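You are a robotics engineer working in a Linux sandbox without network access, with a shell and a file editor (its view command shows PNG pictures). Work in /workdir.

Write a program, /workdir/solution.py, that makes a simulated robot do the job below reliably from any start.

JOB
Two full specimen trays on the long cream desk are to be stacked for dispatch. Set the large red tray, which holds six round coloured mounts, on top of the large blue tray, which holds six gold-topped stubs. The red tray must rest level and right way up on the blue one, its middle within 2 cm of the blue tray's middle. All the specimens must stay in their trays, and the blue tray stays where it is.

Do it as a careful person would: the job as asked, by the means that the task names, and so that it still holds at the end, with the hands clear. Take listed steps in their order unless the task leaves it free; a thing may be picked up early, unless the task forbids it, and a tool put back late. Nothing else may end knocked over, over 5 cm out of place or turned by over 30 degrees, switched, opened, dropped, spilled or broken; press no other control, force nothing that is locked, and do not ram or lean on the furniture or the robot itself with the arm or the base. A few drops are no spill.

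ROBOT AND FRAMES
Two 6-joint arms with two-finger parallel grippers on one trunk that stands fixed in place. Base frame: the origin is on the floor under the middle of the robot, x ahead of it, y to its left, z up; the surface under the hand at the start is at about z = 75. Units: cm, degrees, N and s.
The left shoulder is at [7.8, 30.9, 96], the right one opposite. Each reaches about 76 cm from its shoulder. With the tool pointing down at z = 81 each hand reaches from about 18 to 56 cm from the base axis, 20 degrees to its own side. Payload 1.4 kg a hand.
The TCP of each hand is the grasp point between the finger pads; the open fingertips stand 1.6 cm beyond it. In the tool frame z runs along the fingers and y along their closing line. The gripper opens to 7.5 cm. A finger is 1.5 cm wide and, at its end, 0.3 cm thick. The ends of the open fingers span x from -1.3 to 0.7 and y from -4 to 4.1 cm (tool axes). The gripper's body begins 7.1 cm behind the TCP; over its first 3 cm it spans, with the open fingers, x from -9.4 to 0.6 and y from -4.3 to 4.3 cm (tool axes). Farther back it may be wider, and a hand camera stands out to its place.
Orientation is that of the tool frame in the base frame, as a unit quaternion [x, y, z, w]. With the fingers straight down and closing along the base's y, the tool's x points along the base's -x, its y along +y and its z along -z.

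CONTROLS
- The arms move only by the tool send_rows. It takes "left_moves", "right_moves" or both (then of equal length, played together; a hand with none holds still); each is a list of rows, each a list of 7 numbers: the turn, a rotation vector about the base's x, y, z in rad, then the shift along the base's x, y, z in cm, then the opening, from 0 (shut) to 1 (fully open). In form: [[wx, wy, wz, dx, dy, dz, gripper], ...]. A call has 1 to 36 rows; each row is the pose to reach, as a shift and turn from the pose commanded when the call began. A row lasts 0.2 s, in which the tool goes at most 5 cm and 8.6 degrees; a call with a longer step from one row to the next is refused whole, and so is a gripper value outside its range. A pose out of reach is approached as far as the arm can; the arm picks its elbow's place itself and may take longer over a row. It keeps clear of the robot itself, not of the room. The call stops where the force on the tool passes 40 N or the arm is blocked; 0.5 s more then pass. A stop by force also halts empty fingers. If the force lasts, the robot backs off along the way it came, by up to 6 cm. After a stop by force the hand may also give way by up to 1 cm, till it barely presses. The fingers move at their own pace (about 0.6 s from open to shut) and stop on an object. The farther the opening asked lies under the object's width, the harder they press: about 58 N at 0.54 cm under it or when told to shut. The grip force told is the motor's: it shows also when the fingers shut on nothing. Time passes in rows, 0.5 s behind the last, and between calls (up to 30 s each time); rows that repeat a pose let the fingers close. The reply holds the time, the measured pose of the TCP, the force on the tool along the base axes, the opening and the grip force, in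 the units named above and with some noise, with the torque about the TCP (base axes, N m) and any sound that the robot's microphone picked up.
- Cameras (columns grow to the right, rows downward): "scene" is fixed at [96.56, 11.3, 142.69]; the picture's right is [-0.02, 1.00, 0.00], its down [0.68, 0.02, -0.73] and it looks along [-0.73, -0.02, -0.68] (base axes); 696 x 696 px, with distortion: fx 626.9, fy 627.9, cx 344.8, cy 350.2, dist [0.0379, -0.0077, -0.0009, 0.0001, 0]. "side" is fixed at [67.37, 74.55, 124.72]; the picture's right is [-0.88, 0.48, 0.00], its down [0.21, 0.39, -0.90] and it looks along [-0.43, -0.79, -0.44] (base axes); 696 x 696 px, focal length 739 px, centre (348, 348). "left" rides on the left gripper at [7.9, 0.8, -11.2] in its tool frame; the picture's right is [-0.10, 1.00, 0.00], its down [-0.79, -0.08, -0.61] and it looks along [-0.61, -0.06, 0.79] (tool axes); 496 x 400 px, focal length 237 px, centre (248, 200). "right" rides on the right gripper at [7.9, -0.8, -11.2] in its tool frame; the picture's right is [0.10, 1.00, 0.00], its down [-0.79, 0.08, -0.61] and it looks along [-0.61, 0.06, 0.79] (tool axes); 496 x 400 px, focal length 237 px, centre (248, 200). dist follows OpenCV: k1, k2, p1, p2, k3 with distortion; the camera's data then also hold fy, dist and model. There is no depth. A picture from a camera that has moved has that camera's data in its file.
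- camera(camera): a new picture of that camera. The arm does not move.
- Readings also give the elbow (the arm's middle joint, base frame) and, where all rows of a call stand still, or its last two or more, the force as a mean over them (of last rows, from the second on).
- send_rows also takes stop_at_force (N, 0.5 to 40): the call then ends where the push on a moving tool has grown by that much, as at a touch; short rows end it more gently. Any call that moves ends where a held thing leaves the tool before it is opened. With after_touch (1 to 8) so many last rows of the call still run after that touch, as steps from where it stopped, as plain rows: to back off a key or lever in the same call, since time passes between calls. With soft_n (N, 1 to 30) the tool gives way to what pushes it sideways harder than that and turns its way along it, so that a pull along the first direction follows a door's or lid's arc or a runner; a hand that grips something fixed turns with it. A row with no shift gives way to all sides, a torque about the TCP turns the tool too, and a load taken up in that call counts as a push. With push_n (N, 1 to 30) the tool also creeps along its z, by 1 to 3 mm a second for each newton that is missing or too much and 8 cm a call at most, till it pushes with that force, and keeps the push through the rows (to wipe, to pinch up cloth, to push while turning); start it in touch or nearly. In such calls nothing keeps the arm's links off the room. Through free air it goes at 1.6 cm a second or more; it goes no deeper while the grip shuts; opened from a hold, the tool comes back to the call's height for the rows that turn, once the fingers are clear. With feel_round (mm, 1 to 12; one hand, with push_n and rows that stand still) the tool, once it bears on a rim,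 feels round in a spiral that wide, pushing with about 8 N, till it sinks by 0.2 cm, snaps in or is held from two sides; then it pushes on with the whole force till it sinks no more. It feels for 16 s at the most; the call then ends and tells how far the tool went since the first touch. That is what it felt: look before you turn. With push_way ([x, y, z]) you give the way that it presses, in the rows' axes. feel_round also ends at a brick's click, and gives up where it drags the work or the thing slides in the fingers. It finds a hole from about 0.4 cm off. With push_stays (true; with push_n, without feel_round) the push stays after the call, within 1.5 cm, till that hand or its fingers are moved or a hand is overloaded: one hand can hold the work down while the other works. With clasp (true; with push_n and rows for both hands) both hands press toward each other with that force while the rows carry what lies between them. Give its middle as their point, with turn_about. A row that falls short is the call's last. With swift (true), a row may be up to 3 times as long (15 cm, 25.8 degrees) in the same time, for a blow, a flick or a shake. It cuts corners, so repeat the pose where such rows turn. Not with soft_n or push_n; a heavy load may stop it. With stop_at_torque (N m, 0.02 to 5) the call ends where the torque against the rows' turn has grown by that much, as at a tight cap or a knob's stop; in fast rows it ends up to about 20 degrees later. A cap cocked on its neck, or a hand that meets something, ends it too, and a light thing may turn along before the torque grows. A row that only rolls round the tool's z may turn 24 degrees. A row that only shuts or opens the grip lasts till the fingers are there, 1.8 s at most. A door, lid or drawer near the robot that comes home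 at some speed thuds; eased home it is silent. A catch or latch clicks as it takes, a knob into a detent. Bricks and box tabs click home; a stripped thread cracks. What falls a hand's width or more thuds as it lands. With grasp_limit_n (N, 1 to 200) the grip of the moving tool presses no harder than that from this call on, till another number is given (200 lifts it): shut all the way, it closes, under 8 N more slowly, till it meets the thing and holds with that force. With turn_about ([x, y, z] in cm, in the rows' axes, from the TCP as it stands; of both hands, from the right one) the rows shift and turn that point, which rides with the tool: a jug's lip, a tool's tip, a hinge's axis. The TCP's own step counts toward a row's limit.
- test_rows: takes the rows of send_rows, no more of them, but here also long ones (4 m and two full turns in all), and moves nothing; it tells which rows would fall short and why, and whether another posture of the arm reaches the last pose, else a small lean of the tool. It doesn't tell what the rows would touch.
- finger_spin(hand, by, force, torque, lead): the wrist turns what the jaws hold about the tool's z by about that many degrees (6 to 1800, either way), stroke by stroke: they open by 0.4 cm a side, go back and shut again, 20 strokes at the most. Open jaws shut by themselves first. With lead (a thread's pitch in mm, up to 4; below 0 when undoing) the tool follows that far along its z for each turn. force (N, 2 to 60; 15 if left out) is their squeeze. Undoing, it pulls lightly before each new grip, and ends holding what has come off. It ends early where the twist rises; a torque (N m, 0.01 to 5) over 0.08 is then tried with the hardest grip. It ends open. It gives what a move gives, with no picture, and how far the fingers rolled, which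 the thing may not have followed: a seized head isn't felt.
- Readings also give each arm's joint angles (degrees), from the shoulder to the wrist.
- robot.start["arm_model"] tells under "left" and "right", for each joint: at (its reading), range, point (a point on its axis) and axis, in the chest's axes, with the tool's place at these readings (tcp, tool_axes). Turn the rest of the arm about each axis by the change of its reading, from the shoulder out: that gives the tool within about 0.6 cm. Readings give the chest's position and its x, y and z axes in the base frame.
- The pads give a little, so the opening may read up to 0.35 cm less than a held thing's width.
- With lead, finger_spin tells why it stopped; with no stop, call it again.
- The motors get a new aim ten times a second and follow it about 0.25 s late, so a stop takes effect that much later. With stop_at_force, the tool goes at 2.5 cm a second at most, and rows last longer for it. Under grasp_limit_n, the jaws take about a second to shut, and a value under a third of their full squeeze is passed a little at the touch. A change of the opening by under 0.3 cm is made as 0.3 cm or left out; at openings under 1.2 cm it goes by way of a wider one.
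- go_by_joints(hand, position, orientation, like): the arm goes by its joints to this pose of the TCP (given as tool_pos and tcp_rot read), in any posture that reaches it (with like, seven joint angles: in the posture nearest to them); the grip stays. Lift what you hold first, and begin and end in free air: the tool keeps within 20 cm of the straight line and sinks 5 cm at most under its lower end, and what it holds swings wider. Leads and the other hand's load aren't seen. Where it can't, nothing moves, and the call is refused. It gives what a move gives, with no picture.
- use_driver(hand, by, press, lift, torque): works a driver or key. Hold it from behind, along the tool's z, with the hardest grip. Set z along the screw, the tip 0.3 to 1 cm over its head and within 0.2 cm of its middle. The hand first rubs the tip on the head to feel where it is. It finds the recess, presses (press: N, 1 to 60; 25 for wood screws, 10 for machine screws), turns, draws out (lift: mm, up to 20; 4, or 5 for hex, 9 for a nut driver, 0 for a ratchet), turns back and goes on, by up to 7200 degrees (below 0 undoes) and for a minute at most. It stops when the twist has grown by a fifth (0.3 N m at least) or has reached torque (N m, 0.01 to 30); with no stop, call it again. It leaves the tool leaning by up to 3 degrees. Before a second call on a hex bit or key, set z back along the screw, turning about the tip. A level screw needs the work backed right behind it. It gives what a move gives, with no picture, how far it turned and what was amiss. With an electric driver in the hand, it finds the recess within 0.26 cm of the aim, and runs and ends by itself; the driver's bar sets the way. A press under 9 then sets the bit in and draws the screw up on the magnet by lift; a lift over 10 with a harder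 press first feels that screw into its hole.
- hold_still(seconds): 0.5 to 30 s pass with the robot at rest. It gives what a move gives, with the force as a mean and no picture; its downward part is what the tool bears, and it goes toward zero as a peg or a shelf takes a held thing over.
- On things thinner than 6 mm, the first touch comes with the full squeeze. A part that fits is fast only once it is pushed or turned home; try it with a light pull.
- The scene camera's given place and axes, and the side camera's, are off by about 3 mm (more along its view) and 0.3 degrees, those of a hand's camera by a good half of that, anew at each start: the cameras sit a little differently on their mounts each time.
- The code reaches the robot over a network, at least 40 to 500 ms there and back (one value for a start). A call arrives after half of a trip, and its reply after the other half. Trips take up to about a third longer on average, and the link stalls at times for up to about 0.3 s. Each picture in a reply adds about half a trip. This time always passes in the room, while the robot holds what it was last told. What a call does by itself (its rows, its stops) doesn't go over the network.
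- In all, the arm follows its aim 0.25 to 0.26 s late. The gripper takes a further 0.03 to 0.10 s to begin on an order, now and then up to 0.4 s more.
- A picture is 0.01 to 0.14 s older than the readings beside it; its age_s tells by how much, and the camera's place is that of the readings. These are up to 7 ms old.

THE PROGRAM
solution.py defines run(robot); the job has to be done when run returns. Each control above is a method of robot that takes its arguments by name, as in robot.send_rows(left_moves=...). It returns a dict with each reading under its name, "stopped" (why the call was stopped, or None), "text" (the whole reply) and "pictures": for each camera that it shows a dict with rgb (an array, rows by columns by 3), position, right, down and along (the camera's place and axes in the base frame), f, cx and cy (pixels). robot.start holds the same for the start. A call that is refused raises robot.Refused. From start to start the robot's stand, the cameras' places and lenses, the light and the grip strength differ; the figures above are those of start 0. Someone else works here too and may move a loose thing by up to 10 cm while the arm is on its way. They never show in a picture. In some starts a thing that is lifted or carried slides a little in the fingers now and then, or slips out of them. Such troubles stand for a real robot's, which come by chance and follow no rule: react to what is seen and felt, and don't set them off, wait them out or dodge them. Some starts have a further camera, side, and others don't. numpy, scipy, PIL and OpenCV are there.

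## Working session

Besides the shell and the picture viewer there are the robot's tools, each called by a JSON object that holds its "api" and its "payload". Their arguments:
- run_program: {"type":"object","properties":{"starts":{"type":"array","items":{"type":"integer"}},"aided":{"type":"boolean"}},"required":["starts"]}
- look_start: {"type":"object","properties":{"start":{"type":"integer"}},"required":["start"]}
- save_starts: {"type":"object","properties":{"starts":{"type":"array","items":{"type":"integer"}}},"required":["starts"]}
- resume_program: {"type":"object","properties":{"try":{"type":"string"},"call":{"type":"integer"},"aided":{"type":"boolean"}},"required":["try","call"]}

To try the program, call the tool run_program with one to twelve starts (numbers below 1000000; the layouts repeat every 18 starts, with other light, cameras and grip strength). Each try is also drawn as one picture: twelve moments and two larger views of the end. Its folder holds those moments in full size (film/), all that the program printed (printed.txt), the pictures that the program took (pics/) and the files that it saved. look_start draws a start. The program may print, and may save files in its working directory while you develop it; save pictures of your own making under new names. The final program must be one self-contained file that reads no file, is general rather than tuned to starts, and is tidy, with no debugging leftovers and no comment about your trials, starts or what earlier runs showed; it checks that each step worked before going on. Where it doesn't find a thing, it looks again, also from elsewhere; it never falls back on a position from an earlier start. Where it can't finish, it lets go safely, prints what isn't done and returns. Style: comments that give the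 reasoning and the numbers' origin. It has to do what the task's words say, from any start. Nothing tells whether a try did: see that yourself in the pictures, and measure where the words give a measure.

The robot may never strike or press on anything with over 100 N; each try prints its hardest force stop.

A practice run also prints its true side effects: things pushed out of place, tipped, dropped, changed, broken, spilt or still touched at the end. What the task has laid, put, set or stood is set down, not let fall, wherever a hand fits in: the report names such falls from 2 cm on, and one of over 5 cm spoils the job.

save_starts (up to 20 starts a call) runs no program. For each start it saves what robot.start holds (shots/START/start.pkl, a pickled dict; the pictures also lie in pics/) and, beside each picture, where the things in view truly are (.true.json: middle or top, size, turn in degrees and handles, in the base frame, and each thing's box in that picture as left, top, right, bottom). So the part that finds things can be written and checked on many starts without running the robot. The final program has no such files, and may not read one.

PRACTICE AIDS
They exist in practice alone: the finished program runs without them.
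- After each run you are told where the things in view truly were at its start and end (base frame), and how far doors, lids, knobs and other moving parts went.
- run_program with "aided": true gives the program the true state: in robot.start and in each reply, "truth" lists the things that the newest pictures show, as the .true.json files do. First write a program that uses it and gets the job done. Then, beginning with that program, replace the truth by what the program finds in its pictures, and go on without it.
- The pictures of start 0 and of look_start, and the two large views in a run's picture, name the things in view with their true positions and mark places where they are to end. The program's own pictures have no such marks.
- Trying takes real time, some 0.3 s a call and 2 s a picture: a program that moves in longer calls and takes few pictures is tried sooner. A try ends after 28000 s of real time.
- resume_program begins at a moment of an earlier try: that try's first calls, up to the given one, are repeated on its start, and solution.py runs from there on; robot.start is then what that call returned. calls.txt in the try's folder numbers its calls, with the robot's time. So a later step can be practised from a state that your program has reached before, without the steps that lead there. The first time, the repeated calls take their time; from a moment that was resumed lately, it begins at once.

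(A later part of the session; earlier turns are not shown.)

```bash
cd /workdir && cut -c1-250 runs/007_start0/log.txt
```

```text
  look True red [58.02 5.19 75.00|45.1 -0.0 0.0] rel [33.11 -0.00 -2.20|-0.0 -0.0 0.0] blue [34.67 -18.29 75.00|45.1 0.0 -0.0] sc130/1 ri95/0 le87/0 si157/0 | sc127/0 ri152/0 le0/0 si162/0 
PLAN left (1, 0) [0.00 6.85 2.30|180.0 20.0 -180.0] [34.67 -18.29 77.20|45.1 0.0 -0.0]
 travel right [31.08 -34.86 95.13|-178.7 -1.7 142.2] None [-26.5, 21.6, 0.0, 94.9, 84.9, 57.8, -33.3]
 travel left [44.60 31.75 94.34|-158.0 6.2 172.0] None [-0.8, 32.6, 0.0, 70.3, 74.1, 99.7, 21.4]
 travel left [53.53 10.19 87.56|-134.8 20.1 -179.6] None [24.2, 59.4, 0.0, 38.5, 74.4, 108.6, 68.1]
  look True red [58.02 5.22 75.00|45.1 -0.0 0.0] rel [33.13 0.01 -2.19|-0.0 -0.0 0.0] blue [34.65 -18.26 75.00|45.1 0.0 -0.0] sc123/0 ri103/0 le97/0 si159/0 | sc129/0 ri149/0 le0/0 si126/0 
 shift left [-0.40 1.09 -4.67|0.5 2.8 3.0] miss [-0.25 0.02 -0.17|0.1 0.4 0.2] None [-1.2, 0.3, 0.8] 2.51 [23.1, 61.1, 0.0, 46.0, 69.0, 108.1, 70.3] t 11.7
  look True red [58.02 5.22 75.00|45.1 -0.0 0.0] rel [33.13 0.02 -2.18|-0.0 -0.0 0.0] blue [34.65 -18.26 74.99|45.1 0.0 -0.0] sc129/0 ri102/0 le75/0 si140/0 | sc128/0 ri148/0 le0/0 si114/0 
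 shift left [0.54 0.07 -2.86|0.5 -0.3 0.2] miss [-0.01 0.01 0.07|0.1 0.2 0.0] None [-4.9, 1.8, 0.8] 2.51 [23.0, 64.2, 0.0, 46.4, 65.7, 108.6, 70.4] t 14.3
  look True red [58.02 5.22 75.00|45.0 0.0 0.0] rel [33.13 0.02 -2.18|-0.1 -0.0 0.0] blue [34.65 -18.26 74.99|45.1 0.0 -0.0] sc104/4 ri96/2 le73/0 si123/0 | sc128/0 ri149/0 le0/0 si127/1 
 shift left [0.04 -0.07 -1.76|0.2 -0.3 -0.0] miss [0.18 -0.06 0.11|-0.0 -0.4 0.1] None [-3.0, 2.4, 1.6] 2.51 [23.2, 65.2, 0.0, 48.3, 62.2, 109.1, 70.6] t 16.8
  look True red [58.02 5.21 75.00|45.0 0.0 0.0] rel [33.12 0.02 -2.17|-0.1 -0.0 0.0] blue [34.65 -18.26 74.99|45.1 0.0 -0.0] sc97/0 ri98/0 le68/0 si111/1 | sc127/0 ri146/0 le0/0 si137/0 
 shift left [-0.15 -0.10 -1.09|-0.0 0.6 -0.3] miss [0.02 0.08 0.08|0.1 -0.4 0.1] None [-0.9, 0.2, 1.3] 2.51 [23.3, 65.8, 0.0, 49.5, 60.7, 109.1, 70.4] t 19.3
  look True red [58.03 5.22 75.01|45.0 0.0 0.0] rel [33.13 0.02 -2.17|-0.1 -0.0 0.0] blue [34.65 -18.26 74.99|45.1 0.0 -0.0] sc95/1 ri81/5 le65/0 si102/1 | sc131/0 ri148/0 le0/0 si135/0 
 shift left [-0.00 -0.00 3.39|0.0 -0.0 0.0] miss [-0.44 0.22 -0.24|0.6 1.0 0.0] None [3.3, -1.7, -3.9] 0.24 [23.2, 63.9, 0.0, 46.3, 66.9, 109.1, 70.2] t 24.9
  look True red [57.44 5.51 77.75|44.7 0.3 1.9] rel [32.92 0.63 0.57|-0.4 0.3 1.9] blue [34.65 -18.26 74.99|45.1 0.0 -0.0] sc63/0 ri59/3 le49/0 si65/0 | sc129/0 ri137/0 le0/0 si122/2 depth 1.67
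 shift left [-0.06 0.05 0.43|-1.1 -1.5 0.0] miss [0.05 0.02 -0.14|0.1 0.1 -0.1] None [13.9, -7.4, -3.7] 0.24 [23.0, 60.9, 0.0, 51.5, 63.0, 108.7, 69.9] t 27.4
  look True red [57.25 5.48 78.39|44.5 -0.2 0.3] rel [32.77 0.74 1.21|-0.6 -0.2 0.3] blue [34.65 -18.27 74.99|45.1 0.0 -0.0] sc77/0 ri62/2 le50/0 si83/0 | sc128/0 ri143/0 le0/0 si112/4 depth 1.73
 shift left [-5.67 -5.94 -0.03|-0.3 -0.1 0.1] miss [0.05 0.20 0.11|0.1 -0.0 0.1] None [6.1, -3.8, -3.6] 0.24 [31.9, 54.6, 0.0, 63.3, 60.5, 109.0, 79.5] t 31.2
  look True red [51.60 -0.46 78.64|44.8 0.4 -0.2] rel [24.60 0.52 1.46|-0.3 0.4 -0.2] blue [34.62 -18.27 74.99|45.2 0.0 -0.0] sc79/0 ri94/1 le50/2 si87/0 | sc106/0 ri148/0 le0/0 si77/1 depth 1.72
 shift left [-5.67 -5.97 -0.21|0.5 -0.1 0.1] miss [-0.04 0.08 0.17|0.3 -0.5 -0.2] None [4.5, -4.4, -3.5] 0.24 [42.1, 53.1, 0.0, 66.3, 62.5, 110.1, 90.2] t 35.0
  look True red [45.82 -6.60 78.44|45.0 -0.0 -0.1] rel [16.18 0.29 1.26|-0.2 -0.0 -0.1] blue [34.61 -18.26 74.99|45.1 0.0 -0.0] sc72/0 ri123/1 le56/0 si75/0 | sc77/0 ri111/0 le0/0 si63/0 depth 1.75
 shift left [-5.61 -5.84 -0.03|0.1 0.1 0.1] miss [0.17 -0.04 0.31|0.2 -0.6 0.0] None [-3.4, 5.9, -1.9] 0.24 [51.9, 55.8, 0.0, 60.6, 69.0, 110.0, 100.9] t 38.7
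  look True red [40.27 -12.73 78.56|45.4 -0.2 -0.2] rel [7.91 -0.10 1.37|0.3 -0.3 -0.2] blue [34.60 -18.26 74.99|45.1 0.0 -0.0] sc74/0 ri109/10 le47/0 si90/2 | sc54/0 ri83/0 le16/0 si60/1 depth 1.78
 shift left [-5.62 -5.50 -0.14|-0.0 0.3 -0.3] miss [0.20 -0.08 -0.04|-0.0 -0.0 -0.0] None [-2.9, 7.1, -2.4] 0.24 [60.9, 62.6, 0.0, 48.1, 77.8, 108.8, 110.0] t 42.3
  look True red [34.62 -18.53 78.12|45.0 0.3 -0.1] rel [-0.20 -0.20 0.92|-0.1 0.3 -0.1] blue [34.62 -18.25 74.99|45.2 0.0 -0.0] sc75/0 ri139/0 le38/4 si97/1 | sc42/0 ri38/3 le9/10 si85/0 depth 1.74
 shift left [-0.02 0.26 -0.36|0.2 -0.1 0.1] miss [0.07 -0.20 0.19|-0.2 0.0 0.1] None [0.8, -2.5, -2.1] 0.24 [60.8, 62.5, 0.0, 48.6, 77.4, 108.9, 110.1] t 44.7
  look True red [34.63 -18.43 77.92|45.2 0.2 -0.0] rel [-0.13 -0.12 0.72|0.0 0.2 0.0] blue [34.63 -18.26 75.00|45.2 0.0 -0.0] sc82/0 ri143/2 le42/3 si127/1 | sc39/0 ri38/1 le13/10 si86/1 depth 1.75
 shift left [0.00 0.17 -0.17|0.1 -0.1 -0.0] miss [-0.10 0.16 -0.38|0.3 0.3 0.1] None [4.1, -7.8, -3.4] 0.24 [60.7, 62.3, 0.0, 50.5, 76.1, 108.9, 110.1] t 47.0
  look True red [34.48 -18.11 77.26|45.1 0.1 0.5] rel [-0.01 0.21 0.06|-0.0 0.1 0.5] blue [34.63 -18.25 75.00|45.2 0.0 -0.0] sc97/1 ri122/1 le45/2 si130/0 | sc40/0 ri36/1 le1/0 si77/1 depth 1.75
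 shift left [0.13 -0.13 0.43|-0.3 -0.4 0.0] miss [-0.04 -0.20 0.29|-0.2 0.1 -0.1] None [4.0, -7.6, -3.6] 0.24 [60.9, 62.2, 0.0, 48.9, 77.3, 109.0, 110.1] t 49.5
  look True red [34.66 -18.37 78.05|45.2 0.1 -0.1] rel [-0.07 -0.12 0.85|-0.0 0.1 -0.1] blue [34.63 -18.24 75.00|45.2 0.0 -0.0] sc79/0 ri139/2 le42/1 si116/0 | sc40/0 ri38/3 le11/10 si84/0 depth 1.71
 shift left [-0.03 0.12 -1.04|0.1 0.0 0.0] miss [0.06 0.21 0.13|-0.0 -0.4 0.1] None [1.5, -4.0, -1.0] 0.24 [60.8, 61.6, 0.0, 52.2, 74.6, 109.3, 110.3] t 51.9
  look True red [34.63 -18.12 77.23|45.3 -0.0 -0.2] rel [0.08 0.08 0.03|0.1 -0.0 -0.2] blue [34.63 -18.23 75.01|45.2 0.0 -0.0] sc80/0 ri144/1 le63/0 si129/0 | sc39/0 ri38/3 le1/0 si80/2 depth 1.75
 shift left [0.00 0.00 5.00|0.0 0.0 0.0] miss [0.31 -0.28 1.19|-1.0 -1.0 0.0] None [0.7, -1.0, -1.1] 2.43 [60.7, 59.0, 0.0, 43.0, 83.8, 109.6, 110.2] t 57.1
  look True red [34.63 -18.12 77.20|45.2 -0.0 0.1] rel [0.08 0.07 -0.00|0.0 -0.0 0.1] blue [34.62 -18.23 75.01|45.2 0.0 -0.0] sc85/0 ri154/0 le76/0 si151/0 | sc38/0 ri37/3 le0/0 si75/0 
 travel left [33.11 1.63 90.08|-150.8 -10.2 170.3] None [38.1, 45.2, 0.0, 63.1, 84.6, 84.5, 65.8]
 travel left [32.33 12.71 95.16|-175.6 -28.4 -157.8] None [15.4, 32.2, 0.0, 82.3, 84.8, 59.8, 20.1]
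 travel left [30.49 20.63 98.86|172.7 -4.2 -121.5] None [-7.4, 19.0, 0.0, 101.1, 85.9, 35.4, -26.0]
  look True red [34.63 -18.11 77.21|45.2 -0.0 0.1] rel [0.08 0.05 0.00|0.1 -0.0 0.1] blue [34.60 -18.20 75.01|45.1 0.0 -0.0] sc97/0 ri144/0 le57/28 si156/0 | sc39/0 ri37/3 le35/2 si80/0 
```

View /workdir/runs/007_start0/film.png

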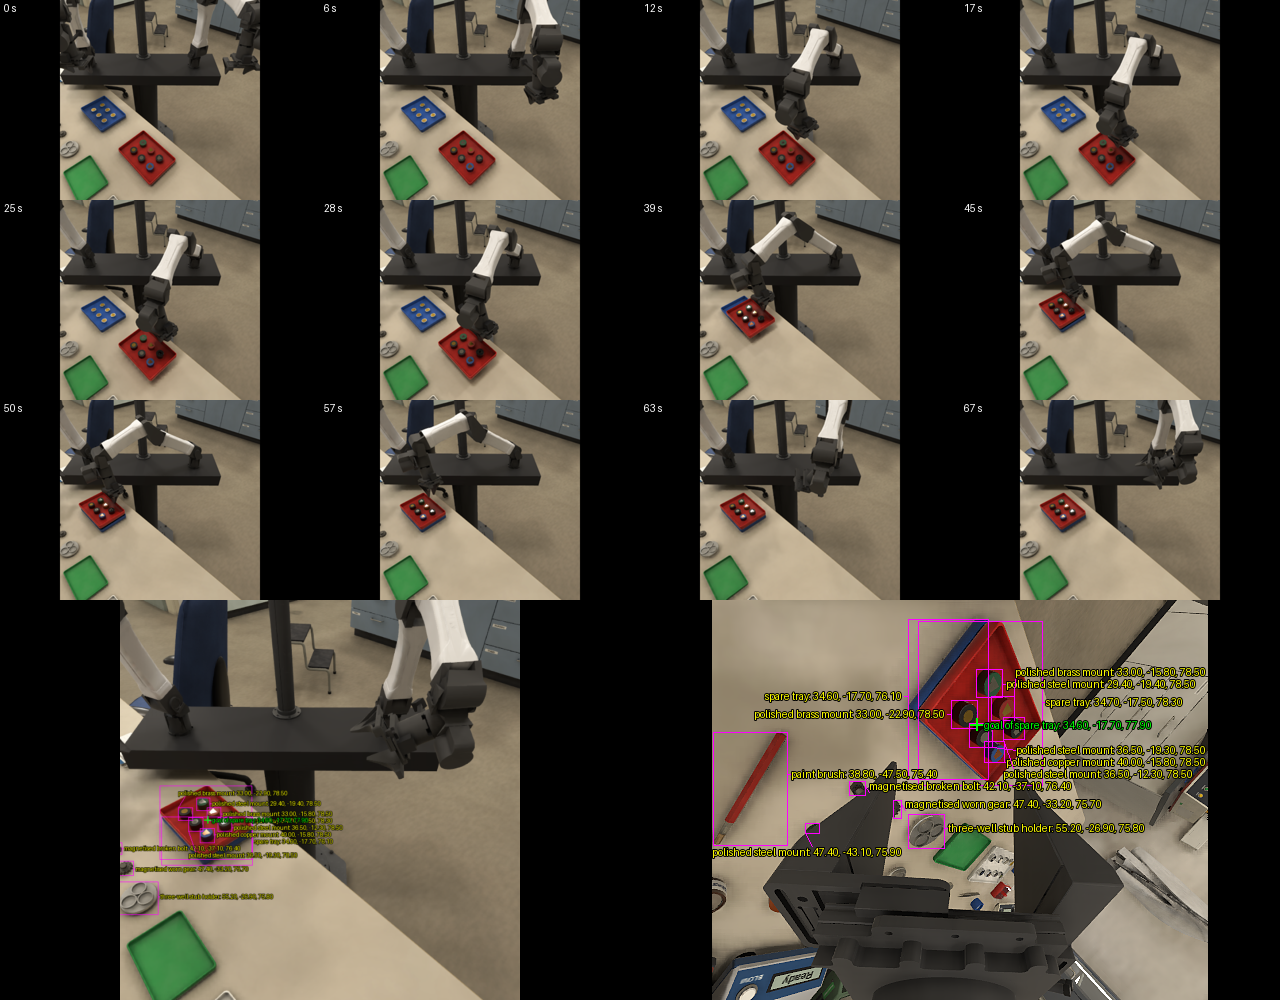

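{"api": "run_program", "payload": {"starts": [2,5,8,11,12,13,14,15,16,17,18,19], "aided": true}}

```text
start 2: the program ran to its end; ended at 101 s after 133 calls; force stops 0; side effects: none; picture: runs/008_start2/film.png
truly, at the start (base frame, cm): spare tray middle [54.4, 16.3, 76.1], turned -135.0 degrees; spare tray middle [31.1, -7.1, 76.1], turned -135.0 degrees; silicon specimen stub middle [32.9, -8.8, 76.0], turned -135.0 degrees; silicon specimen stub middle [36.4, -5.3, 76.0], turned -135.0 degrees; silicon specimen stub middle [29.3, -12.4, 76.0], turned -135.0 degrees; pollen specimen stub middle [29.3, -5.3, 75.9], turned -135.0 degrees; pollen specimen stub middle [32.9, -1.8, 75.9], turned -135.0 degrees; pollen specimen stub middle [25.8, -8.8, 75.9], turned -135.0 degrees; magnetised worn gear middle [43.8, -22.6, 75.7], turned -115.0 degrees; magnetised broken bolt middle [38.5, -26.5, 76.4], turned -135.0 degrees; three-well stub holder middle [51.6, -16.3, 75.8], turned -135.0 degrees; impact test piece middle [49.5, -28.3, 75.5], turned -120.0 degrees; polished steel mount middle [49.1, 14.5, 76.3], turned -135.0 degrees; polished steel mount middle [43.8, -32.5, 75.9], turned -135.0 degrees; polished brass mount middle [52.7, 18.0, 76.3], turned -135.0 degrees; paint brush middle [35.2, -36.9, 75.4], turned -131.0 degrees
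truly, at the end (base frame, cm): spare tray middle [31.2, -7.2, 78.3], turned -135.0 degrees; spare tray middle [31.1, -7.1, 76.1], turned -135.0 degrees; polished brass mount middle [29.0, -11.9, 78.5], turned -135.0 degrees; magnetised broken bolt middle [38.5, -26.5, 76.4], turned -135.0 degrees; polished steel mount middle [25.3, -8.3, 78.5], turned -136.0 degrees; paint brush middle [35.2, -36.9, 75.4], turned -131.0 degrees; polished steel mount middle [32.5, -8.4, 78.5], turned -134.0 degrees; polished brass mount middle [29.1, -5.0, 78.5], turned -135.0 degrees; magnetised worn gear middle [43.8, -22.6, 75.7], turned -115.0 degrees; lab beaker middle [22.6, -45.3, 79.7], turned -135.0 degrees; polished steel mount middle [43.8, -32.5, 75.9], turned -135.0 degrees; polished copper mount middle [36.0, -4.9, 78.5], turned -136.0 degrees; polished steel mount middle [32.4, -1.3, 78.5], turned -134.0 degrees; ethanol bottle cap middle [32.5, -53.7, 87.2], turned -135.0 degrees; impact test piece middle [49.5, -28.3, 75.5], turned -120.0 degrees; three-well stub holder middle [51.6, -16.3, 75.8], turned -135.0 degrees
The red tray has slipped out of the fingers.
Done: the red tray rests on the blue one, 0.14 cm off its middle and level to 0.1 degrees.

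start 5: the program ran to its end; ended at 83 s after 95 calls; force stops 0; side effects: none; picture: runs/008_start5/film.png
truly, at the start (base frame, cm): spare tray middle [54.4, 16.3, 76.1], turned -135.0 degrees; spare tray middle [31.1, -7.1, 76.1], turned -135.0 degrees; polished steel mount middle [49.1, 14.5, 76.3], turned -135.0 degrees; polished brass mount middle [52.7, 18.0, 76.3], turned -135.0 degrees; pollen specimen stub middle [25.8, -8.8, 75.9], turned -135.0 degrees; pollen specimen stub middle [29.3, -5.3, 75.9], turned -135.0 degrees; silicon specimen stub middle [29.3, -12.4, 76.0], turned -135.0 degrees; silicon specimen stub middle [32.9, -8.8, 76.0], turned -135.0 degrees; pollen specimen stub middle [32.9, -1.8, 75.9], turned -135.0 degrees; silicon specimen stub middle [36.4, -5.3, 76.0], turned -135.0 degrees; polished steel mount middle [56.2, 21.6, 76.3], turned -135.0 degrees; polished brass mount middle [52.7, 11.0, 76.3], turned -135.0 degrees; polished steel mount middle [56.2, 14.5, 76.3], turned -135.0 degrees; polished copper mount middle [59.7, 18.0, 76.3], turned -135.0 degrees; magnetised broken bolt middle [38.5, -26.5, 76.4], turned -135.0 degrees; magnetised worn gear middle [43.8, -22.6, 75.7], turned -115.0 degrees
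truly, at the end (base frame, cm): spare tray middle [31.1, -7.3, 78.3], turned -135.0 degrees; spare tray middle [31.1, -7.1, 76.1], turned -135.0 degrees; polished brass mount middle [29.3, -12.6, 78.5], turned -135.0 degrees; magnetised broken bolt middle [38.5, -26.5, 76.4], turned -135.0 degrees; polished steel mount middle [25.8, -9.1, 78.5], turned -135.0 degrees; polished steel mount middle [32.8, -9.0, 78.5], turned -136.0 degrees; paint brush middle [35.3, -36.9, 75.4], turned -131.0 degrees; polished brass mount middle [29.3, -5.5, 78.5], turned -135.0 degrees; magnetised worn gear middle [43.8, -22.6, 75.7], turned -115.0 degrees; lab beaker middle [22.6, -45.3, 79.7], turned -135.0 degrees; polished steel mount middle [43.8, -32.5, 75.9], turned -135.0 degrees; polished copper mount middle [36.5, -5.6, 78.5], turned -135.0 degrees; polished steel mount middle [32.9, -2.0, 78.5], turned -134.0 degrees; impact test piece middle [49.5, -28.3, 75.5], turned -120.0 degrees; ethanol bottle cap middle [32.5, -53.7, 87.2], turned -135.0 degrees; pen middle [3.2, -32.2, 75.5], turned -55.0 degrees
Done: the red tray rests on the blue one, 0.22 cm off its middle and level to 0.3 degrees.

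start 8: the program ran to its end; ended at 55 s after 84 calls; force stops 0; side effects: none; picture: runs/008_start8/film.png
truly, at the start (base frame, cm): spare tray middle [54.4, 16.3, 76.1], turned -135.0 degrees; spare tray middle [31.1, -7.1, 76.1], turned -135.0 degrees; silicon specimen stub middle [29.3, -12.4, 76.0], turned -135.0 degrees; silicon specimen stub middle [32.9, -8.8, 76.0], turned -135.0 degrees; pollen specimen stub middle [25.8, -8.8, 75.9], turned -135.0 degrees; pollen specimen stub middle [29.3, -5.3, 75.9], turned -135.0 degrees; silicon specimen stub middle [36.4, -5.3, 76.0], turned -135.0 degrees; pollen specimen stub middle [32.9, -1.8, 75.9], turned -135.0 degrees; magnetised broken bolt middle [38.5, -26.5, 76.4], turned -135.0 degrees; magnetised worn gear middle [43.8, -22.6, 75.7], turned -115.0 degrees; polished steel mount middle [49.1, 14.5, 76.3], turned -135.0 degrees; three-well stub holder middle [51.6, -16.3, 75.8], turned -135.0 degrees; polished brass mount middle [52.7, 18.0, 76.3], turned -135.0 degrees; polished steel mount middle [43.8, -32.5, 75.9], turned -135.0 degrees; polished brass mount middle [52.7, 11.0, 76.3], turned -135.0 degrees; paint brush middle [35.3, -36.9, 75.4], turned -131.0 degrees
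truly, at the end (base frame, cm): spare tray middle [31.0, -7.1, 78.3], turned -135.0 degrees; spare tray middle [31.1, -7.1, 76.1], turned -135.0 degrees; polished brass mount middle [29.3, -12.4, 78.5], turned -135.0 degrees; magnetised broken bolt middle [38.5, -26.5, 76.4], turned -135.0 degrees; polished steel mount middle [25.7, -8.9, 78.5], turned -135.0 degrees; polished steel mount middle [32.8, -8.9, 78.5], turned -135.0 degrees; paint brush middle [35.3, -36.9, 75.4], turned -131.0 degrees; polished brass mount middle [29.3, -5.4, 78.5], turned -135.0 degrees; magnetised worn gear middle [43.8, -22.6, 75.7], turned -115.0 degrees; lab beaker middle [22.6, -45.3, 79.7], turned -135.0 degrees; polished steel mount middle [43.8, -32.5, 75.9], turned -135.0 degrees; polished copper mount middle [36.3, -5.4, 78.5], turned -135.0 degrees; polished steel mount middle [32.8, -1.8, 78.5], turned -135.0 degrees; impact test piece middle [49.5, -28.3, 75.5], turned -120.0 degrees; ethanol bottle cap middle [32.5, -53.7, 87.2], turned -135.0 degrees; three-well stub holder middle [51.6, -16.3, 75.8], turned -135.0 degrees
Done: the red tray rests on the blue one, 0.08 cm off its middle and level to 0.5 degrees.

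start 11: the program ran to its end; ended at 66 s after 84 calls; force stops 0; side effects: none; picture: runs/008_start11/film.png
truly, at the start (base frame, cm): spare tray middle [54.4, 16.3, 76.1], turned -135.0 degrees; spare tray middle [31.1, -7.1, 76.1], turned -135.0 degrees; silicon specimen stub middle [32.9, -8.8, 76.0], turned -135.0 degrees; pollen specimen stub middle [29.3, -5.3, 75.9], turned -135.0 degrees; silicon specimen stub middle [29.3, -12.4, 76.0], turned -135.0 degrees; silicon specimen stub middle [36.4, -5.3, 76.0], turned -135.0 degrees; pollen specimen stub middle [25.8, -8.8, 75.9], turned -135.0 degrees; pollen specimen stub middle [32.9, -1.8, 75.9], turned -135.0 degrees; polished steel mount middle [49.1, 14.5, 76.3], turned -135.0 degrees; magnetised worn gear middle [43.8, -22.6, 75.7], turned -115.0 degrees; magnetised broken bolt middle [38.5, -26.5, 76.4], turned -135.0 degrees; polished brass mount middle [52.7, 18.0, 76.3], turned -135.0 degrees; three-well stub holder middle [51.6, -16.3, 75.8], turned -135.0 degrees; polished brass mount middle [52.7, 11.0, 76.3], turned -135.0 degrees; polished steel mount middle [56.2, 21.6, 76.3], turned -135.0 degrees; polished steel mount middle [56.2, 14.5, 76.3], turned -135.0 degrees
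truly, at the end (base frame, cm): spare tray middle [30.9, -7.2, 78.3], turned -135.0 degrees; spare tray middle [31.1, -7.1, 76.1], turned -135.0 degrees; polished brass mount middle [29.2, -12.5, 78.5], turned -135.0 degrees; magnetised broken bolt middle [38.5, -26.5, 76.4], turned -135.0 degrees; polished steel mount middle [25.7, -9.0, 78.5], turned -135.0 degrees; polished steel mount middle [32.8, -9.0, 78.5], turned -135.0 degrees; paint brush middle [35.2, -36.9, 75.4], turned -131.0 degrees; magnetised worn gear middle [43.8, -22.6, 75.7], turned -115.0 degrees; polished brass mount middle [29.2, -5.5, 78.5], turned -135.0 degrees; polished steel mount middle [43.8, -32.5, 75.9], turned -135.0 degrees; lab beaker middle [22.6, -45.3, 79.7], turned -135.0 degrees; polished copper mount middle [36.3, -5.4, 78.5], turned -135.0 degrees; polished steel mount middle [32.8, -1.9, 78.5], turned -135.0 degrees; impact test piece middle [49.5, -28.3, 75.5], turned -120.0 degrees; ethanol bottle cap middle [32.5, -53.7, 87.2], turned -135.0 degrees; three-well stub holder middle [51.6, -16.3, 75.8], turned -135.0 degrees
Done: the red tray rests on the blue one, 0.13 cm off its middle and level to 0.0 degrees.

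start 12: the program ran to its end; ended at 60 s after 85 calls; force stops 0; side effects: none; picture: runs/008_start12/film.png
truly, at the start (base frame, cm): spare tray middle [58.0, 12.7, 76.1], turned -135.0 degrees; spare tray middle [34.7, -10.6, 76.1], turned -135.0 degrees; pollen specimen stub middle [29.3, -12.4, 75.9], turned -135.0 degrees; pollen specimen stub middle [32.9, -8.8, 75.9], turned -135.0 degrees; silicon specimen stub middle [32.9, -15.9, 76.0], turned -135.0 degrees; silicon specimen stub middle [36.4, -12.4, 76.0], turned -135.0 degrees; pollen specimen stub middle [36.4, -5.3, 75.9], turned -135.0 degrees; silicon specimen stub middle [40.0, -8.8, 76.0], turned -135.0 degrees; magnetised broken bolt middle [42.1, -30.0, 76.4], turned -135.0 degrees; magnetised worn gear middle [47.4, -26.2, 75.7], turned -115.0 degrees; three-well stub holder middle [55.2, -19.8, 75.8], turned -135.0 degrees; polished steel mount middle [47.4, -36.1, 75.9], turned -135.0 degrees; paint brush middle [38.8, -40.4, 75.4], turned -131.0 degrees; polished steel mount middle [52.7, 11.0, 76.3], turned -135.0 degrees; impact test piece middle [53.0, -31.8, 75.5], turned -120.0 degrees; polished brass mount middle [56.2, 7.4, 76.3], turned -135.0 degrees
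truly, at the end (base frame, cm): spare tray middle [34.6, -10.6, 78.3], turned -135.0 degrees; spare tray middle [34.7, -10.6, 76.1], turned -135.0 degrees; polished brass mount middle [32.8, -15.9, 78.5], turned -135.0 degrees; magnetised broken bolt middle [42.1, -30.0, 76.4], turned -135.0 degrees; polished steel mount middle [29.3, -12.4, 78.5], turned -135.0 degrees; paint brush middle [38.8, -40.4, 75.4], turned -131.0 degrees; polished steel mount middle [36.3, -12.4, 78.5], turned -135.0 degrees; magnetised worn gear middle [47.4, -26.2, 75.7], turned -115.0 degrees; lab beaker middle [26.2, -48.8, 79.7], turned -135.0 degrees; polished brass mount middle [32.8, -8.8, 78.5], turned -135.0 degrees; polished steel mount middle [47.4, -36.1, 75.9], turned -135.0 degrees; polished copper mount middle [39.9, -8.8, 78.5], turned -135.0 degrees; polished steel mount middle [36.3, -5.3, 78.5], turned -135.0 degrees; ethanol bottle cap middle [36.1, -57.3, 87.2], turned -135.0 degrees; impact test piece middle [53.0, -31.8, 75.5], turned -120.0 degrees; pen middle [6.7, -35.7, 75.5], turned -55.0 degrees
Done: the red tray rests on the blue one, 0.10 cm off its middle and level to 0.2 degrees.

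start 13: the program ran to its end; ended at 62 s after 80 calls; force stops 0; side effects: none; picture: runs/008_start13/film.png
truly, at the start (base frame, cm): spare tray middle [54.4, 16.3, 76.1], turned -135.0 degrees; spare tray middle [31.1, -7.1, 76.1], turned -135.0 degrees; silicon specimen stub middle [32.9, -8.8, 76.0], turned -135.0 degrees; silicon specimen stub middle [29.3, -12.4, 76.0], turned -135.0 degrees; pollen specimen stub middle [29.3, -5.3, 75.9], turned -135.0 degrees; silicon specimen stub middle [36.4, -5.3, 76.0], turned -135.0 degrees; pollen specimen stub middle [25.8, -8.8, 75.9], turned -135.0 degrees; pollen specimen stub middle [32.9, -1.8, 75.9], turned -135.0 degrees; magnetised worn gear middle [43.8, -22.6, 75.7], turned -115.0 degrees; magnetised broken bolt middle [38.5, -26.5, 76.4], turned -135.0 degrees; three-well stub holder middle [51.6, -16.3, 75.8], turned -135.0 degrees; impact test piece middle [49.5, -28.3, 75.5], turned -120.0 degrees; polished steel mount middle [43.8, -32.5, 75.9], turned -135.0 degrees; paint brush middle [35.3, -36.9, 75.4], turned -131.0 degrees; polished brass mount middle [52.7, 11.0, 76.3], turned -135.0 degrees; polished steel mount middle [49.1, 14.5, 76.3], turned -135.0 degrees
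truly, at the end (base frame, cm): spare tray middle [31.1, -7.0, 78.3], turned -135.0 degrees; spare tray middle [31.1, -7.1, 76.1], turned -135.0 degrees; polished brass mount middle [29.3, -12.3, 78.5], turned -135.0 degrees; magnetised broken bolt middle [38.5, -26.5, 76.4], turned -135.0 degrees; polished steel mount middle [25.8, -8.8, 78.5], turned -135.0 degrees; polished steel mount middle [32.8, -8.8, 78.5], turned -135.0 degrees; paint brush middle [35.3, -36.9, 75.4], turned -131.0 degrees; polished brass mount middle [29.3, -5.2, 78.5], turned -135.0 degrees; magnetised worn gear middle [43.8, -22.6, 75.7], turned -115.0 degrees; polished steel mount middle [43.8, -32.5, 75.9], turned -135.0 degrees; lab beaker middle [22.6, -45.3, 79.7], turned -135.0 degrees; polished copper mount middle [36.4, -5.2, 78.5], turned -135.0 degrees; polished steel mount middle [32.8, -1.7, 78.5], turned -135.0 degrees; impact test piece middle [49.5, -28.3, 75.5], turned -120.0 degrees; ethanol bottle cap middle [32.5, -53.7, 87.2], turned -135.0 degrees; three-well stub holder middle [51.6, -16.3, 75.8], turned -135.0 degrees
Done: the red tray rests on the blue one, 0.03 cm off its middle and level to 0.1 degrees.

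start 14: the program ran to its end; ended at 59 s after 89 calls; force stops 0; side effects: none; picture: runs/008_start14/film.png
truly, at the start (base frame, cm): spare tray middle [58.0, 12.7, 76.1], turned -135.0 degrees; spare tray middle [34.6, -10.6, 76.1], turned -135.0 degrees; silicon specimen stub middle [32.9, -15.9, 76.0], turned -135.0 degrees; silicon specimen stub middle [36.4, -12.4, 76.0], turned -135.0 degrees; pollen specimen stub middle [29.3, -12.4, 75.9], turned -135.0 degrees; pollen specimen stub middle [32.9, -8.8, 75.9], turned -135.0 degrees; silicon specimen stub middle [40.0, -8.8, 76.0], turned -135.0 degrees; pollen specimen stub middle [36.4, -5.3, 75.9], turned -135.0 degrees; magnetised broken bolt middle [42.1, -30.1, 76.4], turned -135.0 degrees; magnetised worn gear middle [47.4, -26.2, 75.7], turned -115.0 degrees; three-well stub holder middle [55.2, -19.8, 75.8], turned -135.0 degrees; polished steel mount middle [47.4, -36.1, 75.9], turned -135.0 degrees; impact test piece middle [53.0, -31.8, 75.5], turned -120.0 degrees; paint brush middle [38.8, -40.4, 75.4], turned -131.0 degrees; polished steel mount middle [52.7, 11.0, 76.3], turned -135.0 degrees; polished brass mount middle [56.2, 14.5, 76.3], turned -135.0 degrees
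truly, at the end (base frame, cm): spare tray middle [34.6, -10.6, 78.3], turned -135.0 degrees; spare tray middle [34.6, -10.6, 76.1], turned -135.0 degrees; polished brass mount middle [32.9, -16.0, 78.5], turned -135.0 degrees; magnetised broken bolt middle [42.1, -30.1, 76.4], turned -135.0 degrees; polished steel mount middle [29.4, -12.5, 78.5], turned -135.0 degrees; polished steel mount middle [36.4, -12.4, 78.5], turned -135.0 degrees; paint brush middle [38.8, -40.4, 75.4], turned -131.0 degrees; polished brass mount middle [32.9, -8.9, 78.5], turned -135.0 degrees; magnetised worn gear middle [47.4, -26.2, 75.7], turned -115.0 degrees; lab beaker middle [26.2, -48.8, 79.7], turned -135.0 degrees; polished steel mount middle [47.4, -36.1, 75.9], turned -135.0 degrees; polished copper mount middle [39.9, -8.9, 78.5], turned -135.0 degrees; polished steel mount middle [36.4, -5.4, 78.5], turned -135.0 degrees; impact test piece middle [53.0, -31.8, 75.5], turned -120.0 degrees; ethanol bottle cap middle [36.1, -57.3, 87.2], turned -135.0 degrees; pen middle [6.7, -35.7, 75.5], turned -55.0 degrees
Done: the red tray rests on the blue one, 0.05 cm off its middle and level to 0.2 degrees.

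start 15: the program ran to its end; ended at 85 s after 84 calls; force stops 0; side effects: none; picture: runs/008_start15/film.png
truly, at the start (base frame, cm): spare tray middle [54.4, 16.3, 76.1], turned -135.0 degrees; spare tray middle [31.1, -7.1, 76.1], turned -135.0 degrees; silicon specimen stub middle [32.9, -8.8, 76.0], turned -135.0 degrees; silicon specimen stub middle [29.3, -12.4, 76.0], turned -135.0 degrees; silicon specimen stub middle [36.4, -5.3, 76.0], turned -135.0 degrees; magnetised worn gear middle [43.8, -22.6, 75.7], turned -115.0 degrees; magnetised broken bolt middle [38.5, -26.5, 76.4], turned -135.0 degrees; pollen specimen stub middle [29.3, -5.3, 75.9], turned -135.0 degrees; pollen specimen stub middle [25.8, -8.8, 75.9], turned -135.0 degrees; pollen specimen stub middle [32.9, -1.8, 75.9], turned -135.0 degrees; three-well stub holder middle [51.6, -16.3, 75.8], turned -135.0 degrees; polished steel mount middle [43.8, -32.5, 75.9], turned -135.0 degrees; impact test piece middle [49.5, -28.3, 75.5], turned -120.0 degrees; paint brush middle [35.2, -36.9, 75.4], turned -131.0 degrees; polished steel mount middle [49.1, 14.5, 76.3], turned -135.0 degrees; polished brass mount middle [52.7, 18.0, 76.3], turned -135.0 degrees
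truly, at the end (base frame, cm): spare tray middle [31.1, -7.0, 78.3], turned -135.0 degrees; spare tray middle [31.1, -7.1, 76.1], turned -135.0 degrees; polished brass mount middle [29.3, -12.4, 78.5], turned -135.0 degrees; magnetised broken bolt middle [38.5, -26.5, 76.4], turned -135.0 degrees; polished steel mount middle [25.8, -8.9, 78.5], turned -135.0 degrees; paint brush middle [35.2, -36.9, 75.4], turned -131.0 degrees; polished steel mount middle [32.9, -8.9, 78.5], turned -135.0 degrees; magnetised worn gear middle [43.8, -22.6, 75.7], turned -115.0 degrees; polished brass mount middle [29.3, -5.3, 78.5], turned -135.0 degrees; lab beaker middle [22.6, -45.3, 79.7], turned -135.0 degrees; polished steel mount middle [43.8, -32.5, 75.9], turned -135.0 degrees; polished copper mount middle [36.4, -5.3, 78.5], turned -135.0 degrees; polished steel mount middle [32.9, -1.8, 78.5], turned -135.0 degrees; ethanol bottle cap middle [32.5, -53.7, 87.2], turned -135.0 degrees; impact test piece middle [49.5, -28.3, 75.5], turned -120.0 degrees; three-well stub holder middle [51.6, -16.3, 75.8], turned -135.0 degrees
Done: the red tray rests on the blue one, 0.06 cm off its middle and level to 0.2 degrees.

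start 16: the program ran to its end; ended at 69 s after 94 calls; force stops 0; side effects: none; picture: runs/008_start16/film.png
truly, at the start (base frame, cm): spare tray middle [58.0, 12.7, 76.1], turned -135.0 degrees; spare tray middle [34.6, -10.6, 76.1], turned -135.0 degrees; pollen specimen stub middle [32.9, -8.8, 75.9], turned -135.0 degrees; pollen specimen stub middle [29.3, -12.4, 75.9], turned -135.0 degrees; silicon specimen stub middle [36.4, -12.4, 76.0], turned -135.0 degrees; silicon specimen stub middle [32.9, -15.9, 76.0], turned -135.0 degrees; pollen specimen stub middle [36.4, -5.3, 75.9], turned -135.0 degrees; silicon specimen stub middle [40.0, -8.8, 76.0], turned -135.0 degrees; magnetised broken bolt middle [42.1, -30.1, 76.4], turned -135.0 degrees; magnetised worn gear middle [47.4, -26.2, 75.7], turned -115.0 degrees; three-well stub holder middle [55.2, -19.8, 75.8], turned -135.0 degrees; polished steel mount middle [52.7, 11.0, 76.3], turned -135.0 degrees; polished brass mount middle [56.2, 14.5, 76.3], turned -135.0 degrees; polished brass mount middle [56.2, 7.4, 76.3], turned -135.0 degrees; polished steel mount middle [47.4, -36.1, 75.9], turned -135.0 degrees; impact test piece middle [53.0, -31.8, 75.5], turned -120.0 degrees
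truly, at the end (base frame, cm): spare tray middle [34.6, -10.7, 78.3], turned -135.0 degrees; spare tray middle [34.6, -10.6, 76.1], turned -135.0 degrees; polished brass mount middle [32.8, -15.9, 78.5], turned -135.0 degrees; magnetised broken bolt middle [42.1, -30.1, 76.4], turned -135.0 degrees; polished steel mount middle [29.2, -12.3, 78.5], turned -135.0 degrees; polished steel mount middle [36.3, -12.3, 78.5], turned -135.0 degrees; paint brush middle [38.8, -40.4, 75.4], turned -131.0 degrees; polished brass mount middle [32.8, -8.7, 78.5], turned -135.0 degrees; magnetised worn gear middle [47.4, -26.2, 75.7], turned -115.0 degrees; polished steel mount middle [47.4, -36.1, 75.9], turned -135.0 degrees; polished copper mount middle [39.9, -8.8, 78.5], turned -135.0 degrees; lab beaker middle [26.2, -48.8, 79.7], turned -135.0 degrees; polished steel mount middle [36.3, -5.2, 78.5], turned -135.0 degrees; impact test piece middle [53.0, -31.8, 75.5], turned -120.0 degrees; ethanol bottle cap middle [36.1, -57.3, 87.2], turned -135.0 degrees; three-well stub holder middle [55.2, -19.8, 75.8], turned -135.0 degrees
Done: the red tray rests on the blue one, 0.06 cm off its middle and level to 0.2 degrees.

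start 17: the program ran to its end; ended at 60 s after 89 calls; force stops 0; side effects: none; picture: runs/008_start17/film.png
truly, at the start (base frame, cm): spare tray middle [54.4, 16.3, 76.1], turned -135.0 degrees; spare tray middle [31.1, -7.1, 76.1], turned -135.0 degrees; silicon specimen stub middle [32.9, -8.8, 76.0], turned -135.0 degrees; silicon specimen stub middle [29.3, -12.4, 76.0], turned -135.0 degrees; silicon specimen stub middle [36.4, -5.3, 76.0], turned -135.0 degrees; pollen specimen stub middle [29.3, -5.3, 75.9], turned -135.0 degrees; magnetised worn gear middle [43.8, -22.6, 75.7], turned -115.0 degrees; pollen specimen stub middle [25.8, -8.8, 75.9], turned -135.0 degrees; pollen specimen stub middle [32.9, -1.8, 75.9], turned -135.0 degrees; magnetised broken bolt middle [38.5, -26.5, 76.4], turned -135.0 degrees; three-well stub holder middle [51.6, -16.3, 75.8], turned -135.0 degrees; impact test piece middle [49.5, -28.3, 75.5], turned -120.0 degrees; polished steel mount middle [43.8, -32.5, 75.9], turned -135.0 degrees; paint brush middle [35.2, -36.9, 75.4], turned -131.0 degrees; single stub holder middle [60.5, -23.0, 75.8], turned -135.0 degrees; polished steel mount middle [49.1, 14.5, 76.3], turned -135.0 degrees
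truly, at the end (base frame, cm): spare tray middle [31.0, -7.1, 78.3], turned -135.0 degrees; spare tray middle [31.1, -7.1, 76.1], turned -135.0 degrees; polished brass mount middle [29.3, -12.4, 78.5], turned -135.0 degrees; magnetised broken bolt middle [38.5, -26.5, 76.4], turned -135.0 degrees; polished steel mount middle [25.7, -8.8, 78.5], turned -134.0 degrees; polished steel mount middle [32.8, -8.8, 78.5], turned -135.0 degrees; paint brush middle [35.2, -36.9, 75.4], turned -131.0 degrees; magnetised worn gear middle [43.8, -22.6, 75.7], turned -115.0 degrees; polished brass mount middle [29.2, -5.3, 78.5], turned -135.0 degrees; polished steel mount middle [43.8, -32.5, 75.9], turned -135.0 degrees; lab beaker middle [22.6, -45.3, 79.7], turned -135.0 degrees; polished copper mount middle [36.3, -5.3, 78.5], turned -135.0 degrees; polished steel mount middle [32.8, -1.7, 78.5], turned -135.0 degrees; ethanol bottle cap middle [32.5, -53.7, 87.2], turned -135.0 degrees; impact test piece middle [49.5, -28.3, 75.5], turned -120.0 degrees; three-well stub holder middle [51.6, -16.3, 75.8], turned -135.0 degrees
Done: the red tray rests on the blue one, 0.08 cm off its middle and level to 0.3 degrees.

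start 18: the program ran to its end; ended at 245 s after 298 calls; force stops 0; side effects: none; picture: runs/008_start18/film.png
truly, at the start (base frame, cm): spare tray middle [58.0, 5.7, 76.1], turned -135.0 degrees; spare tray middle [34.6, -17.7, 76.1], turned -135.0 degrees; pollen specimen stub middle [32.9, -15.9, 75.9], turned -135.0 degrees; silicon specimen stub middle [36.4, -19.4, 76.0], turned -135.0 degrees; pollen specimen stub middle [36.4, -12.4, 75.9], turned -135.0 degrees; silicon specimen stub middle [40.0, -15.9, 76.0], turned -135.0 degrees; pollen specimen stub middle [29.3, -19.4, 75.9], turned -135.0 degrees; silicon specimen stub middle [32.9, -23.0, 76.0], turned -135.0 degrees; magnetised worn gear middle [47.4, -33.2, 75.7], turned -115.0 degrees; magnetised broken bolt middle [42.1, -37.1, 76.4], turned -135.0 degrees; three-well stub holder middle [55.2, -26.9, 75.8], turned -135.0 degrees; polished steel mount middle [52.7, 3.9, 76.3], turned -135.0 degrees; polished brass mount middle [56.2, 0.4, 76.3], turned -135.0 degrees; impact test piece middle [53.0, -38.9, 75.5], turned -120.0 degrees; polished steel mount middle [47.4, -43.1, 75.9], turned -135.0 degrees; paint brush middle [38.8, -47.5, 75.4], turned -131.0 degrees
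truly, at the end (base frame, cm): spare tray middle [34.7, -17.7, 78.3], turned -135.0 degrees; spare tray middle [34.6, -17.7, 76.1], turned -135.0 degrees; polished brass mount middle [32.9, -23.1, 78.5], turned -135.0 degrees; magnetised broken bolt middle [42.1, -37.1, 76.4], turned -135.0 degrees; polished steel mount middle [29.3, -19.6, 78.5], turned -135.0 degrees; polished steel mount middle [36.4, -19.5, 78.5], turned -135.0 degrees; paint brush middle [38.8, -47.5, 75.4], turned -131.0 degrees; polished brass mount middle [32.9, -15.9, 78.5], turned -135.0 degrees; magnetised worn gear middle [47.4, -33.2, 75.7], turned -115.0 degrees; lab beaker middle [26.2, -55.9, 79.7], turned -135.0 degrees; polished steel mount middle [47.4, -43.1, 75.9], turned -135.0 degrees; polished copper mount middle [40.0, -15.9, 78.5], turned -135.0 degrees; polished steel mount middle [36.5, -12.4, 78.5], turned -134.0 degrees; impact test piece middle [53.0, -38.9, 75.5], turned -120.0 degrees; ethanol bottle cap middle [36.1, -64.3, 87.2], turned -135.0 degrees; pen middle [6.7, -42.8, 75.5], turned -55.0 degrees
Done: the red tray rests on the blue one, 0.02 cm off its middle and level to 0.0 degrees.

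start 19: the program ran to its end; ended at 55 s after 85 calls; force stops 0; side effects: none; picture: runs/008_start19/film.png
truly, at the start (base frame, cm): spare tray middle [58.0, 12.7, 76.1], turned -135.0 degrees; spare tray middle [34.6, -10.6, 76.1], turned -135.0 degrees; silicon specimen stub middle [36.4, -12.4, 76.0], turned -135.0 degrees; silicon specimen stub middle [32.9, -15.9, 76.0], turned -135.0 degrees; silicon specimen stub middle [40.0, -8.8, 76.0], turned -135.0 degrees; pollen specimen stub middle [32.9, -8.8, 75.9], turned -135.0 degrees; pollen specimen stub middle [29.3, -12.4, 75.9], turned -135.0 degrees; pollen specimen stub middle [36.4, -5.3, 75.9], turned -135.0 degrees; magnetised broken bolt middle [42.1, -30.1, 76.4], turned -135.0 degrees; magnetised worn gear middle [47.4, -26.2, 75.7], turned -115.0 degrees; three-well stub holder middle [55.2, -19.8, 75.8], turned -135.0 degrees; polished steel mount middle [47.4, -36.1, 75.9], turned -135.0 degrees; impact test piece middle [53.0, -31.8, 75.5], turned -120.0 degrees; paint brush middle [38.8, -40.4, 75.4], turned -131.0 degrees; single stub holder middle [64.0, -26.5, 75.8], turned -135.0 degrees; polished brass mount middle [56.2, 7.4, 76.3], turned -135.0 degrees
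truly, at the end (base frame, cm): spare tray middle [34.6, -10.6, 78.3], turned -135.0 degrees; spare tray middle [34.6, -10.6, 76.1], turned -135.0 degrees; polished brass mount middle [32.8, -15.8, 78.5], turned -135.0 degrees; magnetised broken bolt middle [42.1, -30.1, 76.4], turned -135.0 degrees; polished steel mount middle [29.3, -12.3, 78.5], turned -135.0 degrees; polished steel mount middle [36.3, -12.3, 78.5], turned -135.0 degrees; paint brush middle [38.8, -40.4, 75.4], turned -131.0 degrees; polished brass mount middle [32.8, -8.8, 78.5], turned -135.0 degrees; magnetised worn gear middle [47.4, -26.2, 75.7], turned -115.0 degrees; polished copper mount middle [39.9, -8.8, 78.5], turned -135.0 degrees; polished steel mount middle [47.4, -36.1, 75.9], turned -135.0 degrees; lab beaker middle [26.2, -48.8, 79.7], turned -135.0 degrees; polished steel mount middle [36.3, -5.3, 78.5], turned -135.0 degrees; impact test piece middle [53.0, -31.8, 75.5], turned -120.0 degrees; ethanol bottle cap middle [36.1, -57.3, 87.2], turned -135.0 degrees; three-well stub holder middle [55.2, -19.8, 75.8], turned -135.0 degrees
Done: the red tray rests on the blue one, 0.03 cm off its middle and level to 0.2 degrees.
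```

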